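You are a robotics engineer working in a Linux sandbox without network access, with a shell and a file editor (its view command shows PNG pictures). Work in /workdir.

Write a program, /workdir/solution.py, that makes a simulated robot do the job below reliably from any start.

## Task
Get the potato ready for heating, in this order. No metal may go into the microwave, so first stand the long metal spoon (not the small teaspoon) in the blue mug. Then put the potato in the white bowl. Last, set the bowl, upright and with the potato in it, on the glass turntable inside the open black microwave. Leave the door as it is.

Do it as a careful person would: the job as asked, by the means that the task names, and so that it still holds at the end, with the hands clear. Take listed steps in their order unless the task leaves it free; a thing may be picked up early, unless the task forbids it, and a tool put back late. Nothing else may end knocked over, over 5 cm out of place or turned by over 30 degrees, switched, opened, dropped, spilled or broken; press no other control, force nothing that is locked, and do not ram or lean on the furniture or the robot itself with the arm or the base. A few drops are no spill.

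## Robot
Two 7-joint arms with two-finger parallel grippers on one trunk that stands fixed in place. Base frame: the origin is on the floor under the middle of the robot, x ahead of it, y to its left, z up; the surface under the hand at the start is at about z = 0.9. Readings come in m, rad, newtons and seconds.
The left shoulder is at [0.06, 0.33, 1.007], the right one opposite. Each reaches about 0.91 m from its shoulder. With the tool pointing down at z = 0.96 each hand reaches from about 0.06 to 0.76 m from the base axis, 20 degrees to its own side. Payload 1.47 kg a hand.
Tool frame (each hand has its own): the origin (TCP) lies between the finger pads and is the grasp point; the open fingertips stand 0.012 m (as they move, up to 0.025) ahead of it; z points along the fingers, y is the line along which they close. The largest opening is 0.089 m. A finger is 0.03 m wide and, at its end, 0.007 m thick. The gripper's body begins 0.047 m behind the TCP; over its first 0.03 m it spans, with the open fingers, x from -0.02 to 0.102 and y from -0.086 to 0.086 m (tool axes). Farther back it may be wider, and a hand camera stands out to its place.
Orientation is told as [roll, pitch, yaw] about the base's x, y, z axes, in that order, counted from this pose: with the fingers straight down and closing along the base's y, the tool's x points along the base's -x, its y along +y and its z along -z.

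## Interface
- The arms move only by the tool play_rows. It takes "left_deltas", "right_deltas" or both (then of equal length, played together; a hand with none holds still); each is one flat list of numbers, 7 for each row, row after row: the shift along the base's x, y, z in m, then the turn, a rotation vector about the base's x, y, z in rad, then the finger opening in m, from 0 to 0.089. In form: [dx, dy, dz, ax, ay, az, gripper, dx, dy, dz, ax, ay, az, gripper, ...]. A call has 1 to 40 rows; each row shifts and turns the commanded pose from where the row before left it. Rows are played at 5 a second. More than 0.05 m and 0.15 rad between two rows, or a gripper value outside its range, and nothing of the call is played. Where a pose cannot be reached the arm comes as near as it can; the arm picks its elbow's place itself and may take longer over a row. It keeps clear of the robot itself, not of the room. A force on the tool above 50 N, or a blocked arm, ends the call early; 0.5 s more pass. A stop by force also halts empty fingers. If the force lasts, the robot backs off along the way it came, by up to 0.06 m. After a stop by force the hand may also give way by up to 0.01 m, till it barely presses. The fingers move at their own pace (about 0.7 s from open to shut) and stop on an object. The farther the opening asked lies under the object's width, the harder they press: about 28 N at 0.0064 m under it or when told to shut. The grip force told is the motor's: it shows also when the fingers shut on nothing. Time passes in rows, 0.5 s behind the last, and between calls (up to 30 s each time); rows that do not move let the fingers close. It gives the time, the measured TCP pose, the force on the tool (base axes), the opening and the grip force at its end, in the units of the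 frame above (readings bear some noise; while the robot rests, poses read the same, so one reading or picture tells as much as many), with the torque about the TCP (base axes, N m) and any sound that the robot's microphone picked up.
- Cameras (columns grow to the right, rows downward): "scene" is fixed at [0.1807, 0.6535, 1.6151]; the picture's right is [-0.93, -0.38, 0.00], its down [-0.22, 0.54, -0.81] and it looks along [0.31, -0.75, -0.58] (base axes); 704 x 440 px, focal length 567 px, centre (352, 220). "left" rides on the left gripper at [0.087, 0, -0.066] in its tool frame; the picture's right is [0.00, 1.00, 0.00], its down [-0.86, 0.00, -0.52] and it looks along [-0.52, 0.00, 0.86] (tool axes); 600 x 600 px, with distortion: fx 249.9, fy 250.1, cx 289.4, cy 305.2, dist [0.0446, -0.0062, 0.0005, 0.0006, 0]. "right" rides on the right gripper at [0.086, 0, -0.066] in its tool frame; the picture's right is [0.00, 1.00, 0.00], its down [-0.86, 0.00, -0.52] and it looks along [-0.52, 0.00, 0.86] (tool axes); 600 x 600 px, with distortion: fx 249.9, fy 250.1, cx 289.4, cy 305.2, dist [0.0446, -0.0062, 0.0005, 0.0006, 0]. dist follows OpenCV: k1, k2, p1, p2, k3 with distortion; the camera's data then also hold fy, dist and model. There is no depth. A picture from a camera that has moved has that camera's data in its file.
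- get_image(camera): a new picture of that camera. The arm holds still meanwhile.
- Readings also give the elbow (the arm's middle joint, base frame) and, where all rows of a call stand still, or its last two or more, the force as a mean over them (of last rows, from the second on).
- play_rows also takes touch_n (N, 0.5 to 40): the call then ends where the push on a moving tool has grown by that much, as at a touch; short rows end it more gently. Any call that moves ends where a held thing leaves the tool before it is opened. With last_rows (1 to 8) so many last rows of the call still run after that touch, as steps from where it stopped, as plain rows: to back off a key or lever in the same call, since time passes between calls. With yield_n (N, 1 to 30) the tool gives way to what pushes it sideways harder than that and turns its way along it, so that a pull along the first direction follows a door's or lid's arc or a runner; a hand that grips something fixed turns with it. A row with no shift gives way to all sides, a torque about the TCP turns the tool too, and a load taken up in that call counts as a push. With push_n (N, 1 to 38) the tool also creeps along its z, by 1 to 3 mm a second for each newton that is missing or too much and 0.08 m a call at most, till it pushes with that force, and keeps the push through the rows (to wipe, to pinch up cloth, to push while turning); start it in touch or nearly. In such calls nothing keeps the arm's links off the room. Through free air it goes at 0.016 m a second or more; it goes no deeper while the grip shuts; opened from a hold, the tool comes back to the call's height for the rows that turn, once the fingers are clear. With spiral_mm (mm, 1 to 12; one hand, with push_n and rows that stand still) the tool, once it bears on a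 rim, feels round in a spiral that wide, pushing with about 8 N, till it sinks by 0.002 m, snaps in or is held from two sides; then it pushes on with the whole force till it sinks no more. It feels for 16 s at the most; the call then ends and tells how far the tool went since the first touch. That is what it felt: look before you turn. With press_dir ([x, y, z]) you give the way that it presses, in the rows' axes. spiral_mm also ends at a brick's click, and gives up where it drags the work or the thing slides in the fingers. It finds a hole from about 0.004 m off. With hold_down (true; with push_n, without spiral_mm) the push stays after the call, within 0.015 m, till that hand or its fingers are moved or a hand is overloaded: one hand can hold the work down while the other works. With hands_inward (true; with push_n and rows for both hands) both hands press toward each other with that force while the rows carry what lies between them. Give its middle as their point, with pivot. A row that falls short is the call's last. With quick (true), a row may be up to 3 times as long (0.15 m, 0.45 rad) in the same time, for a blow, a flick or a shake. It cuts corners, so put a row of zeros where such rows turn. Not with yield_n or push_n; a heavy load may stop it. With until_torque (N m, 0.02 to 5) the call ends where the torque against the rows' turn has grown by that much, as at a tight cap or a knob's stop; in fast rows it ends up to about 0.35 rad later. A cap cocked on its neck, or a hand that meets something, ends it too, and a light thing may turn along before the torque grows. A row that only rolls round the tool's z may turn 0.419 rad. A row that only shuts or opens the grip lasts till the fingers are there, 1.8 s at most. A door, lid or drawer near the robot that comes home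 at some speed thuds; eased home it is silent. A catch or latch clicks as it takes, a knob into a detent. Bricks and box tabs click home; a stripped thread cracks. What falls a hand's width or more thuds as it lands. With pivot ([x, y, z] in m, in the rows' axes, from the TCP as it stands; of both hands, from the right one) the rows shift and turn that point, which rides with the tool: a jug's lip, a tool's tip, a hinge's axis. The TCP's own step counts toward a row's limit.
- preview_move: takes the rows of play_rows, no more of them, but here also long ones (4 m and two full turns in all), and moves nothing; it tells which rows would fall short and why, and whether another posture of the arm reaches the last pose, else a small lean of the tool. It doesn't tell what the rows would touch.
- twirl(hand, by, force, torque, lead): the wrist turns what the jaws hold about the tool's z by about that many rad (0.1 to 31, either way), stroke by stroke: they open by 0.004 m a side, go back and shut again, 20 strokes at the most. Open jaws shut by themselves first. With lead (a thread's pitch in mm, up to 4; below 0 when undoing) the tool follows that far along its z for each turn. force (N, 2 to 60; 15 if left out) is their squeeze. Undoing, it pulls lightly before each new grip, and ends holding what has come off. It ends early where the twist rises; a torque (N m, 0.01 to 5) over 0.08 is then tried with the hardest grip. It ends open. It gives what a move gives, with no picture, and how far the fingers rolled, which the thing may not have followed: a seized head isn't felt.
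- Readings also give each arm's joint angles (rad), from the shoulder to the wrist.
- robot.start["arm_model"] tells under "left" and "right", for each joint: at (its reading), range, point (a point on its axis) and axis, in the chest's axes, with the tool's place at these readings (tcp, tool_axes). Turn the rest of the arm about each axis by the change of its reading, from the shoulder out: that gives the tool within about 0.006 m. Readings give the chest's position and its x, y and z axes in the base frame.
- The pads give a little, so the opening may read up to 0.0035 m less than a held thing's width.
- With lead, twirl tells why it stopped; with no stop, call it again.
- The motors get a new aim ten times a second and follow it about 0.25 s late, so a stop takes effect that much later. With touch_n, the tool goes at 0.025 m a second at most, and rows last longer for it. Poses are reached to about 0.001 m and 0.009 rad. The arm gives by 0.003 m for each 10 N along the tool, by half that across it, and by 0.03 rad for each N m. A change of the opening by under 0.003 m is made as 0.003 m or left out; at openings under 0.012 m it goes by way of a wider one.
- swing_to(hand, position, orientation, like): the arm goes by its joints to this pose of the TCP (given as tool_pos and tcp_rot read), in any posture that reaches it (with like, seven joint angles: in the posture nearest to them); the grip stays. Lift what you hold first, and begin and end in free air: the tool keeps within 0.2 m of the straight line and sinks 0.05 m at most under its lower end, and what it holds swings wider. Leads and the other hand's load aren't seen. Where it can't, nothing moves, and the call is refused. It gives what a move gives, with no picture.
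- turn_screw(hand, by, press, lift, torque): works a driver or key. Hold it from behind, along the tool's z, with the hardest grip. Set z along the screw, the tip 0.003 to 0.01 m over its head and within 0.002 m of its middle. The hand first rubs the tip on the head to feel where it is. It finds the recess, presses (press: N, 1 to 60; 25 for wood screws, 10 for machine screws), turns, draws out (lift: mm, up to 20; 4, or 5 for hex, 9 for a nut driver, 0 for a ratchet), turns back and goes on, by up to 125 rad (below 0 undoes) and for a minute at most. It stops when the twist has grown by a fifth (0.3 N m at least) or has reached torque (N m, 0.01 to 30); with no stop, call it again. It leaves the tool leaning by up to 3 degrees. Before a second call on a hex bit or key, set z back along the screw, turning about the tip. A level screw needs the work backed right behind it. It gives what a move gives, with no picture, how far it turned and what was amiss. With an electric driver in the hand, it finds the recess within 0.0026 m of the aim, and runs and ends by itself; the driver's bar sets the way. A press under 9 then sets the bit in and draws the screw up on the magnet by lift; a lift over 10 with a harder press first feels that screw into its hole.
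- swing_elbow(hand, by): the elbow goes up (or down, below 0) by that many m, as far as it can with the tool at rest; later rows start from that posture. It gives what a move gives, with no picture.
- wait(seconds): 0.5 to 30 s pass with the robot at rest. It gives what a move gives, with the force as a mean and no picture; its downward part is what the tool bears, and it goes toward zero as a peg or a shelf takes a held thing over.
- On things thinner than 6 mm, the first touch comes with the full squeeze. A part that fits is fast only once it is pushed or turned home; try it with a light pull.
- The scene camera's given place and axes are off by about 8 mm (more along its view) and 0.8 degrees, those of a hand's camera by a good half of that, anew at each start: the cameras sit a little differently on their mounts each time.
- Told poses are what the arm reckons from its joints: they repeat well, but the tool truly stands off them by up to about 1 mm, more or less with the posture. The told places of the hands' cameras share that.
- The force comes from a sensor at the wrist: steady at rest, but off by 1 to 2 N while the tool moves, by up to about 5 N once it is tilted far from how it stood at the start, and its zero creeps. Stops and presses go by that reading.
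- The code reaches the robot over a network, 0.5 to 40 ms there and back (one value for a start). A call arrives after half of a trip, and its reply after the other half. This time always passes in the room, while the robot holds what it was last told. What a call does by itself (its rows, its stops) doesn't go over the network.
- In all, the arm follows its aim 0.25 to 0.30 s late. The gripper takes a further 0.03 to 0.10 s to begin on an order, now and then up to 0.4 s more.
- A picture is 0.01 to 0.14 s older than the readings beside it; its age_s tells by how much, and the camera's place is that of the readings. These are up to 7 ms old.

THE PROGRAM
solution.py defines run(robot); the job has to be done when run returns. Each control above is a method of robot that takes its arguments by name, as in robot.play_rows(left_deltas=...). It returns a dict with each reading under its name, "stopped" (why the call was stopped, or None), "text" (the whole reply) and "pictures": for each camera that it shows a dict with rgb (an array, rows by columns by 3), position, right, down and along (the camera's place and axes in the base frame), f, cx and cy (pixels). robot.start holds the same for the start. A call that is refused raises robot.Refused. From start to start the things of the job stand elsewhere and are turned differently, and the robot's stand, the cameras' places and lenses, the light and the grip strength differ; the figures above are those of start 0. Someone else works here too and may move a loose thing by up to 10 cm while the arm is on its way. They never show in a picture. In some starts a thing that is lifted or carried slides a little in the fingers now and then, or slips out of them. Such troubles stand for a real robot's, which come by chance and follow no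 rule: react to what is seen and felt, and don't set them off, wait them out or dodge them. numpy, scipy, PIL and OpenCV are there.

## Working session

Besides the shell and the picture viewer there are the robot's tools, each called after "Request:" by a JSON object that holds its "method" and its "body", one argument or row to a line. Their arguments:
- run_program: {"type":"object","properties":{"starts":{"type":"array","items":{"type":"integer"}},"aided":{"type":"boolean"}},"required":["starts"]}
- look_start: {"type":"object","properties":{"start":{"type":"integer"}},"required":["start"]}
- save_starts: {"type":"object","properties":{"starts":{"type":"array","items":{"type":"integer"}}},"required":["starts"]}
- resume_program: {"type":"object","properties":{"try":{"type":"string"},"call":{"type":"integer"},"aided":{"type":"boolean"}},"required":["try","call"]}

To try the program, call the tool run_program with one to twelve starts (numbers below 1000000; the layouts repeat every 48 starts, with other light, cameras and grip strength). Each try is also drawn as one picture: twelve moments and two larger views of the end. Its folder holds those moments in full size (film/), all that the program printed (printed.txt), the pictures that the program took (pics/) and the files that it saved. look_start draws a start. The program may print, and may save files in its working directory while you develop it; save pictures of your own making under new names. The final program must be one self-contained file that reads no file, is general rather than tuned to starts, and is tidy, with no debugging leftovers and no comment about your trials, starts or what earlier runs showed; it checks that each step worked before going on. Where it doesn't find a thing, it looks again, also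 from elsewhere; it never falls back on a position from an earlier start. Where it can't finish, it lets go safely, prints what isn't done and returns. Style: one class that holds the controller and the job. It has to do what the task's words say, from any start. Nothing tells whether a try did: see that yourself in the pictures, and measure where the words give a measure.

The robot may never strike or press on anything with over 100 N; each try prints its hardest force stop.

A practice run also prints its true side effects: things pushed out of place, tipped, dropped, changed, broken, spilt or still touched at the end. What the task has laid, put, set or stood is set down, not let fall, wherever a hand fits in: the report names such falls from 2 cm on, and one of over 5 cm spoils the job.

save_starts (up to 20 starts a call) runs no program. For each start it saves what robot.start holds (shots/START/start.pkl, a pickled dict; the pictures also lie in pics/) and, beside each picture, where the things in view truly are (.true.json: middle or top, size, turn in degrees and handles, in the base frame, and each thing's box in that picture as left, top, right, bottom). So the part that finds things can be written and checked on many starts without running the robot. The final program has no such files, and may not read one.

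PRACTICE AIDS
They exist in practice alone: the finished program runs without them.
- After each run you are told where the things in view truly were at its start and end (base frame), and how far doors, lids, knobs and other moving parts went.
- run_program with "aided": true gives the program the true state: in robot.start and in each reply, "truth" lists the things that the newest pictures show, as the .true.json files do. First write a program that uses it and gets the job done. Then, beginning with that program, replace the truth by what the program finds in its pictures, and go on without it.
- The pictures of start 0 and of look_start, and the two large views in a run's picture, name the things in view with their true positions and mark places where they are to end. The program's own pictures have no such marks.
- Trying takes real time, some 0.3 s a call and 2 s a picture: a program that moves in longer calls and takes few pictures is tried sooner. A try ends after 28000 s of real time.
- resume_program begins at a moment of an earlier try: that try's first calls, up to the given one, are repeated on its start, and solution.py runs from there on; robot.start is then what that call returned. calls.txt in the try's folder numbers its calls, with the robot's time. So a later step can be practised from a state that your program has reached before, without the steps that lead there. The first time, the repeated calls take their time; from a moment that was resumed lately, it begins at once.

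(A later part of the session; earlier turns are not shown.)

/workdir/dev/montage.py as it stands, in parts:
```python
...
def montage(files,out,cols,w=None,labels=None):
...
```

```bash
cd /workdir; ls runs/006_start0 runs/006_start0/film runs/006_start0/pics | head -150; cat runs/006_start0/printed.txt | cut -c1-260; cat dev/montage.py; cat dev/gs.py
```

```text
runs/006_start0:
calls.txt
film
film.png
p01_park_left.pkl
p02_survey_right.pkl
p03_oven_right.pkl
p04_abovespoon_right.pkl
p05_abovespoon_left.pkl
p06_atspoon_right.pkl
p07_shutspoon_right.pkl
p08_liftspoon_right.pkl
p09_liftspoon_left.pkl
p10_aheadmug_right.pkl
p11_aheadmug_left.pkl
p12_overmug_right.pkl
p13_overmug_left.pkl
p14_inmug_right.pkl
p15_released_right.pkl
p16_away_right.pkl
p17_away_left.pkl
p18_survey2_right.pkl
p19_abovepotato_right.pkl
p20_abovepotato_left.pkl
p21_atpotato_right.pkl
p22_liftpotato_right.pkl
p23_overbowl_right.pkl
p24_overbowl_left.pkl
p25_inbowl_right.pkl
p26_potatoaway_right.pkl
p27_survey3_right.pkl
p28_abovebowl_right.pkl
p29_abovebowl_left.pkl
p30_atbowl_right.pkl
p31_shutbowl_right.pkl
p32_bowlup1_right.pkl
p33_bowlup_right.pkl
p34_bowlup_left.pkl
p35_bowlup_scene.pkl
p36_bowlwait_right.pkl
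pics
printed.txt
solution.py

runs/006_start0/film:
00_0s.png
01_11s.png
02_18s.png
03_29s.png
04_44s.png
05_55s.png
06_61s.png
07_73s.png
08_85s.png
09_98s.png
10_99s.png
11_105s.png

runs/006_start0/pics:
000_left.json
000_left.png
000_right.json
000_right.png
000_scene.json
000_scene.png
006_left.json
006_left.png
008_right.json
008_right.png
012_right.json
012_right.png
019_right.json
019_right.png
020_left.json
020_left.png
024_right.json
024_right.png
026_right.json
026_right.png
029_right.json
029_right.png
030_left.json
030_left.png
032_right.json
032_right.png
033_left.json
033_left.png
035_right.json
035_right.png
036_left.json
036_left.png
039_right.json
039_right.png
041_right.json
041_right.png
043_right.json
043_right.png
044_left.json
044_left.png
050_right.json
050_right.png
057_right.json
057_right.png
058_left.json
058_left.png
061_right.json
061_right.png
064_right.json
064_right.png
067_right.json
067_right.png
068_left.json
068_left.png
070_right.json
070_right.png
074_right.json
074_right.png
079_right.json
079_right.png
086_right.json
086_right.png
087_left.json
087_left.png
091_right.json
091_right.png
093_right.json
093_right.png
095_right.json
095_right.png
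099_right.json
099_right.png
100_left.json
100_left.png
101_scene.json
101_scene.png
104_right.json
104_right.png
      truth  spoon ([0.475, -0.014, 0.959], -81.0, 33) [0.9, 1.018]
      truth  mug ([0.269, 0.11, 0.947], 8.0, 0) [0.9, 0.995]
      truth  potato ([0.332, -0.047, 0.926], -166.0, 0) [0.9, 0.953]
      truth  cereal bowl ([0.48, -0.07, 0.934], -90.0, 0) [0.9, 0.968]
   7.8 look park True: stop=None p=[0.3529, -0.1701, 1.2686] F=[0.1, 0.6, -0.3] M=[-0.09, 0.0, 0.0] o=0.0887 g=0.0 q=[1.093, -0.288, -0.417, 1.398, -0.127, 2.005, -2.505] []
   8.8 look survey True: stop=None p=[0.3602, -0.1603, 1.2499] F=[-0.4, 0.4, -0.5] M=[-0.06, -0.04, 0.02] o=0.0887 g=0.0 q=[1.059, -0.101, -0.548, 1.265, 0.054, 2.142, -2.599] []
  11.1 look oven True: stop=None p=[0.4998, -0.1503, 1.2003] F=[0.7, 0.5, 0.3] M=[-0.07, 0.09, -0.05] o=0.0887 g=0.1 q=[1.016, -0.236, -0.394, 1.717, -0.438, 1.374, -2.215] []
gap 0.015040654814925256
chosen 0.029519999999999998 (105, 0, 20, np.float64(0.03450072166506033)) [ 0.67  0.25  0.08  1.42 -0.02  1.47  2.16]
  21.4 above spoon: stop=None p=[0.4668, 0.0368, 1.0728] F=[0.6, 0.0, -0.4] M=[0.0, 0.1, 0.01] o=0.0405 g=0.1 q=[0.695, 0.25, 0.047, 1.424, -0.01, 1.468, 2.152] []
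  24.4 at spoon: stop=None p=[0.4668, 0.0372, 0.9924] F=[0.0, 0.4, -0.3] M=[-0.06, -0.01, 0.01] o=0.0405 g=0.1 q=[0.691, 0.25, 0.049, 1.656, -0.012, 1.237, 2.162] []
  26.5 shut: stop=None p=[0.4667, 0.0372, 0.9924] F=[-0.1, 0.3, -0.4] M=[-0.06, 0.0, 0.0] o=0.0121 g=27.8 q=[0.691, 0.248, 0.049, 1.656, -0.012, 1.237, 2.162] []
  28.7 lifted: stop=None p=[0.4703, 0.0167, 1.1078] F=[-0.4, 0.6, -1.0] M=[-0.06, -0.05, -0.01] o=0.0121 g=28.2 q=[0.667, 0.229, 0.042, 1.353, -0.007, 1.559, 2.119] []
      truth liftspoon spoon ([0.479, -0.035, 1.074], -81.0, 33) [1.015, 1.133]
  31.4 ahead: stop=None p=[0.266, 0.0466, 1.1731] F=[0.4, -0.1, -0.9] M=[0.07, 0.04, 0.03] o=0.0121 g=27.7 q=[0.719, -0.55, -0.017, 2.288, 0.983, 1.107, 1.681] []
      truth aheadmug spoon ([0.264, 0.054, 1.111], 103.0, 96) [1.016, 1.206]
      truth aheadmug spoon ([0.264, 0.054, 1.111], 104.0, 96) [1.016, 1.206]
  32.8 over: stop=None p=[0.2488, 0.1141, 1.1731] F=[0.1, 0.2, -0.9] M=[0.05, 0.0, 0.03] o=0.0121 g=27.8 q=[0.763, -0.428, 0.108, 2.206, 1.047, 0.967, 1.726] []
      truth overmug spoon ([0.247, 0.122, 1.111], 105.0, 96) [1.016, 1.206]
  38.4 down [0.24075537 0.14254723 1.05845766]: stop=stopped in row 6 (right hand): the force on the tool changed by as much as was asked; the commanded pose now lies on the row's line, as far along as the tool got p=[0.2412, 0.1419, 1.0625] F=[0.6, 0.0, 0.5] 
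      truth inmug spoon ([0.244, 0.135, 1.0], -71.0, 83) [0.905, 1.096]
      truth released spoon ([0.243, 0.133, 0.982], -72.0, 55) [0.899, 1.065]
  42.5 away: stop=None p=[0.2516, 0.1028, 1.1228] F=[0.0, 0.6, -0.3] M=[-0.03, 0.01, 0.01] o=0.0396 g=0.0 q=[0.698, -0.396, 0.194, 2.21, 0.827, 0.981, 1.843] []
  48.1 look survey2 True: stop=None p=[0.3999, -0.1702, 1.2197] F=[-0.1, 0.1, -0.2] M=[-0.02, 0.0, 0.01] o=0.0396 g=0.1 q=[-1.677, -0.778, 1.033, 1.218, 0.77, 2.396, 2.869] []
chosen 0.03972 (0, 0, 0, 0, 180, np.float64(0.024612938582331774), np.float64(0.05)) [-0.42 -0.6   0.97  2.15  0.5   1.39  0.12]
  57.0 above potato: stop=None p=[0.3319, -0.0473, 1.0236] F=[0.4, 0.4, 0.4] M=[-0.07, 0.06, 0.01] o=0.0884 g=0.1 q=[-0.403, -0.592, 0.963, 2.149, 0.485, 1.386, 0.127] []
  61.2 at potato: stop=None p=[0.3322, -0.0472, 0.9345] F=[0.1, 0.2, -0.1] M=[-0.04, 0.0, 0.01] o=0.0884 g=0.2 q=[-0.421, -0.529, 1.11, 2.34, 0.527, 1.119, 0.131] []
  62.7 shut: stop=None p=[0.332, -0.0468, 0.9345] F=[0.3, 0.0, 0.0] M=[-0.08, 0.01, 0.0] o=0.0656 g=28.4 q=[-0.421, -0.529, 1.11, 2.339, 0.525, 1.119, 0.134] []
  64.7 lifted: stop=None p=[0.3326, -0.0471, 1.0435] F=[0.6, 0.2, -1.4] M=[-0.04, 0.07, 0.0] o=0.0656 g=27.9 q=[-0.384, -0.579, 0.93, 2.1, 0.459, 1.426, 0.147] []
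      truth liftpotato potato ([0.332, -0.047, 1.035], -166.0, 0) [1.009, 1.062]
  66.8 over: stop=None p=[0.4791, -0.0699, 1.0438] F=[0.2, -0.2, -1.6] M=[0.01, 0.0, -0.01] o=0.0656 g=27.7 q=[-1.309, -0.206, 1.747, 1.761, 0.213, 1.349, 0.396] []
      truth overbowl potato ([0.479, -0.07, 1.035], -180.0, 0) [1.009, 1.062]
  71.8 down [ 0.48  -0.07   0.943]: stop=stopped in row 5 (right hand): the force on the tool changed by as much as was asked; the commanded pose now lies on the row's line, as far along as the tool got p=[0.4796, -0.0694, 0.9423] F=[0.2, 0.6, -1.7] M=[-0.09, 
      truth inbowl potato ([0.479, -0.069, 0.935], -180.0, 3) [0.906, 0.963]
  73.5 open: stop=None p=[0.4801, -0.0698, 0.9425] F=[0.3, 0.2, 0.1] M=[-0.03, 0.05, 0.0] o=0.0796 g=0.0 q=[-1.405, -0.319, 1.855, 1.976, 0.34, 1.098, 0.304] []
  75.8 away: stop=None p=[0.4801, -0.0695, 1.0434] F=[0.2, 0.3, 0.2] M=[-0.05, 0.04, 0.0] o=0.0796 g=0.0 q=[-1.295, -0.232, 1.719, 1.759, 0.239, 1.351, 0.374] []
      truth potatoaway potato ([0.479, -0.069, 0.934], 180.0, 4) [0.905, 0.964]
  80.8 look survey3 True: stop=None p=[0.4002, -0.1698, 1.2196] F=[0.1, 0.5, -0.5] M=[-0.06, 0.02, 0.02] o=0.0796 g=0.1 q=[-1.676, -0.778, 1.035, 1.218, 0.766, 2.393, 2.866] []
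-45 0.05 0.015253066904024504 0.002419890010984672
-30 0.05 0.015253066904024504 0.002419890010984698
-15 0.05 0.015253066904024393 0.002419890010984698
0 0.05 0.015253066904024504 0.002419890010984672
15 0.05 0.015253066904024393 0.002419890010984685
30 0.05 0.015253066904024393 0.002419890010984685
45 0.05 0.015253066904024504 0.002419890010984698
60 0.05 0.015253066904024393 0.002419890010984698
75 0.05 0.015253066904024504 0.002419890010984659
90 0.05 0.015253066904024504 0.002419890010984724
chosen 0.0295 15 [ 0.11 -0.49  0.52  2.77  0.93 -0.14  2.59]
  88.3 above bowl: stop=None p=[0.4764, -0.1624, 1.0226] F=[-0.1, -0.3, 0.2] M=[0.01, 0.01, 0.02] o=0.0384 g=0.0 q=[0.115, -0.489, 0.522, 2.761, 0.965, -0.143, 2.566] []
-0.2
  92.5 at bowl: stop=None p=[0.4756, -0.1404, 0.9615] F=[0.6, -0.1, -0.1] M=[0.02, 0.02, 0.03] o=0.0384 g=0.0 q=[0.431, -0.202, 0.291, 2.812, 0.773, -0.485, 2.751] []
  94.8 shut: stop=None p=[0.4762, -0.1402, 0.9624] F=[2.1, 1.0, 2.9] M=[0.05, -0.01, -0.15] o=0.0163 g=27.2 q=[0.435, -0.206, 0.279, 2.813, 0.754, -0.48, 2.766] []
      truth shutbowl potato ([0.474, -0.072, 0.934], -173.0, 0) [0.908, 0.961]
      truth shutbowl cereal bowl ([0.475, -0.072, 0.934], -84.0, 0) [0.9, 0.969]
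  96.0 lift a bit: stop=None p=[0.4757, -0.1406, 0.9797] F=[0.4, 0.3, -5.2] M=[-0.36, -0.07, -0.04] o=0.0163 g=27.0 q=[0.374, -0.267, 0.367, 2.777, 0.915, -0.405, 2.623] []
      truth bowlup1 potato ([0.474, -0.074, 0.951], -173.0, 1) [0.924, 0.977]
      truth bowlup1 cereal bowl ([0.475, -0.073, 0.95], -84.0, 1) [0.915, 0.985]
  99.0 lifted: stop=None p=[0.4764, -0.1395, 1.0626] F=[-0.1, 0.2, -5.1] M=[-0.34, -0.07, -0.04] o=0.0163 g=26.4 q=[-0.258, -0.71, 0.829, 2.641, 1.115, 0.175, 2.538] []
      truth bowlup potato ([0.474, -0.072, 1.033], -173.0, 1) [1.007, 1.06]
      truth bowlup cereal bowl ([0.475, -0.072, 1.033], -84.0, 1) [0.998, 1.068]
import sys,cv2,numpy as np
def montage(files,out,cols,w=None,labels=None):
    ims=[]
    for i,f in enumerate(files):
        im=cv2.imread(f) if isinstance(f,str) else f.copy()
        if w: im=cv2.resize(im,(w,int(im.shape[0]*w/im.shape[1])),interpolation=cv2.INTER_AREA)
        if labels: cv2.putText(im,str(labels[i]),(5,20),0,0.6,(0,255,255),2)
        ims.append(im)
    H=max(i.shape[0] for i in ims);W=max(i.shape[1] for i in ims)
    rows=(len(ims)+cols-1)//cols
    M=np.zeros((rows*H,cols*W,3),np.uint8)
    for k,im in enumerate(ims):
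        M[k//cols*H:k//cols*H+im.shape[0],k%cols*W:k%cols*W+im.shape[1]]=im
    cv2.imwrite(out,M)
import numpy as np, itertools
from base import *
def box(x,y,z,d=0.008):
    g=[np.linspace(a,b,max(2,int(np.ceil((b-a)/d))+1)) for a,b in(x,y,z)]
    P=np.array(list(itertools.product(*g)))
    m=np.zeros(len(P),bool)
    for i,(a,b) in enumerate((x,y,z)): m|=(P[:,i]==a)|(P[:,i]==b)
    return P[m]
def hand(back=True):
    P=[box((-.016,.016),(-.015,.015),(-.014,.025)),box((-.008,.008),(-.06,.06),(-.055,-.035))]
    for z in np.arange(-.047,-.141,-.008):
        f=(-z-.047)/.093; t=np.linspace(0,2*np.pi,32,endpoint=False); e=2/(6-3*f)
        x=np.sign(np.cos(t))*abs(np.cos(t))**e; y=np.sign(np.sin(t))*abs(np.sin(t))**e
        P.append(np.c_[np.where(x>0,.028+.009*min(1,f*1.5),.021+.016*f)*x,(.051-.006*f**3)*y,z+0*t])
    for z in np.arange(-.145,-.28,-.01): P.append(np.c_[.0375*np.cos(t),.0375*np.sin(t),z+0*t])
    c=np.array([.087,0,-.066]); al=np.array([-.517,0,.856]); dn=np.array([-.856,0,-.517])
    b=box((-.0135,.0135),(-.014,.014),(-.024,0)); P.append(c+b[:,:1]*dn+b[:,1:2]*[0,1,0]+b[:,2:]*al)
    if back: P.append(box((-.056,-.03),(-.016,.016),(-.122,-.08)))
    P.append(box((-.01,.01),(-.053,-.037),(-.172,-.15)))
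    return np.vstack(P)
def sdbox(P,lo,hi):
    d=np.maximum(np.array(lo)-P,P-np.array(hi)); return np.linalg.norm(np.maximum(d,0),axis=1)+np.minimum(d.max(1),0)
def oven(P):
    a=np.radians(100); 
    Q=P-[-.165,.176,0]; Q=np.c_[Q[:,0]*(-np.sin(a))+Q[:,1]*(-np.cos(a)),Q[:,0]*np.cos(a)-Q[:,1]*np.sin(a),Q[:,2]]
    return {'top':sdbox(P,(-.148,-.3,1.143),(.17,.176,1.175)).min(),'floor':sdbox(P,(-.148,-.3,.9),(.17,.176,.947)).min(),
     'left':sdbox(P,(-.148,.142,.9),(.17,.176,1.17)).min(),'right':min(sdbox(P,(-.148,-.3,.9),(.17,-.16,1.17)).min(),sdbox(P,(-.185,-.3,.9),(.17,-.19,1.17)).min()),
     'tt':np.maximum(np.hypot(P[:,0],P[:,1])-.125,P[:,2]-.972).min(),'door':sdbox(Q,(0,-.025,.9),(.37,.025,1.172)).min()}
def grip(psi,theta,beta,camup,depth):
    # psi: azimuth of the grip point from the near point, + = to the right
    psi_,th,be=np.radians([psi,theta,beta])
    n=np.array([-np.cos(psi_),-np.sin(psi_),0]); t=np.sign(psi)*np.array([np.sin(psi_),-np.cos(psi_),0]); up=np.array([0,0,1.])
    w=np.cos(be)*up+np.sin(be)*n
    z=np.cos(th)*t-np.sin(th)*w; x=(np.sin(th)*t+np.cos(th)*w)*(1 if camup else -1)
    p=n*.0725+up*.068-w*depth-z*.005
    return p,frame(z,x)
if __name__=='__main__':
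  for back in (True,False):
    H=hand(back)
    for camup in (1,0):
      for beta in (17,27,37):
        for short in (0,0.025):
          res=[]
          for psi in list(range(-100,0,10))+list(range(10,101,10)):
            for theta in range(5,70,5):
              p,R=grip(psi,theta,beta,camup,0.010); P=H@R.T+p
              low=P[:,2].min()
              best=max(((min(oven(P+[-short,v,.965+.008]).values()),v) for v in (-.02,0,.02)))
              res.append((round(min(best[0],low),3),psi,theta,best[1],round(low,3)))
          res.sort(reverse=True); print('back',back,'camup',camup,'beta',beta,'short',short,[tuple(float(x) for x in r) for r in res[:4]])
```

View /workdir/runs/006_start0/film.png

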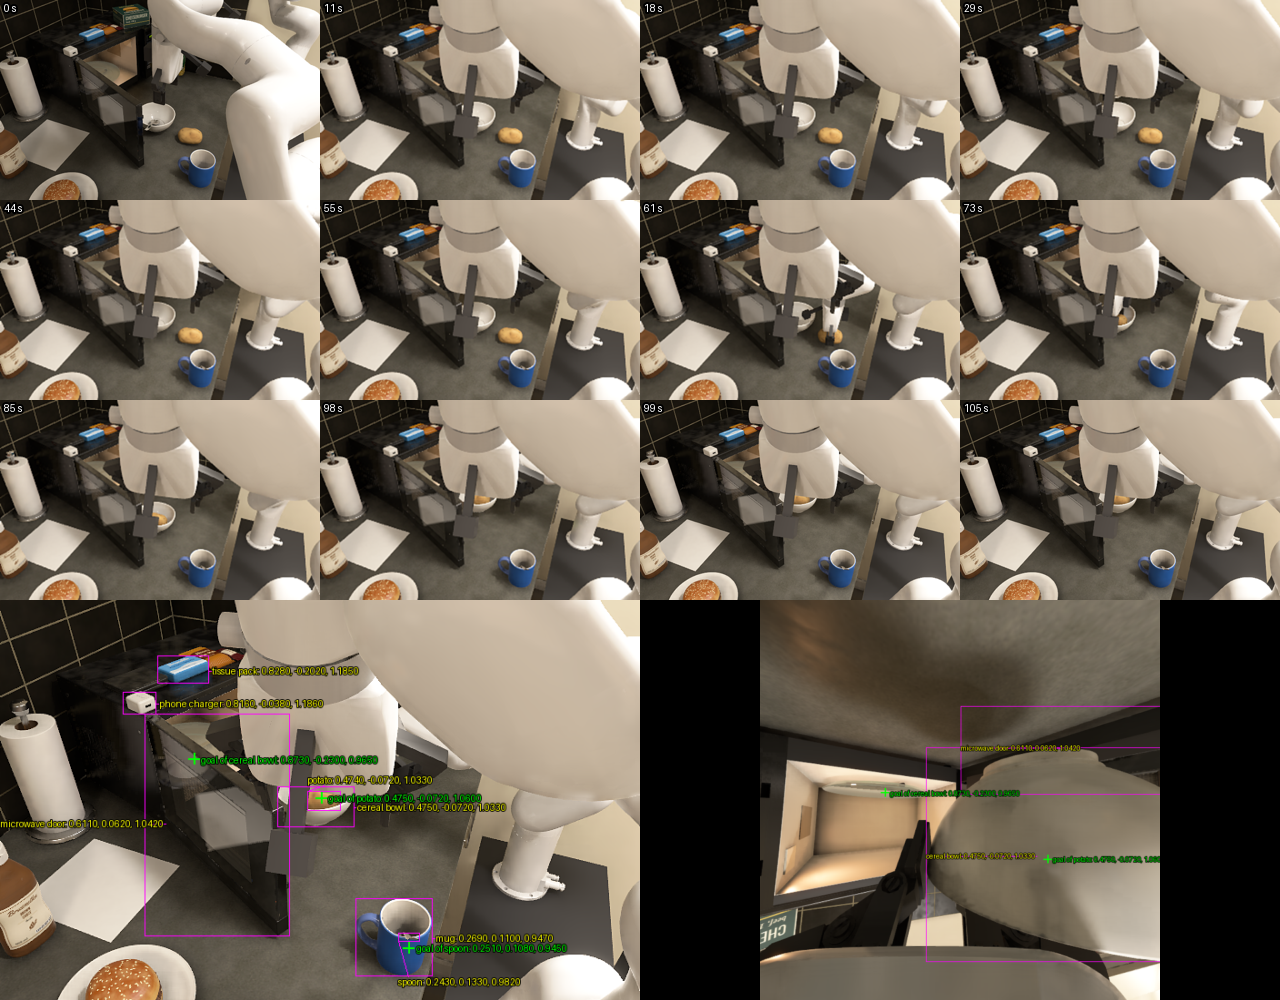

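```bash
cd /workdir/dev; python3 -c "
from montage import *
import glob
P='/workdir/runs/006_start0/pics/'
fs=['006_left','008_right','012_right','019_right','020_left','024_right','026_right','029_right','030_left']
montage([P+f+'.png' for f in fs],'/workdir/pics/m1.png',3,600,fs)
fs=['032_right','033_left','035_right','036_left','039_right','041_right','043_right','044_left','050_right']
montage([P+f+'.png' for f in fs],'/workdir/pics/m2.png',3,600,fs)
fs=['057_right','061_right','064_right','067_right','070_right','079_right','086_right','091_right','099_right']
montage([P+f+'.png' for f in fs],'/workdir/pics/m3.png',3,600,fs)
"
```

```text
(no output)
```

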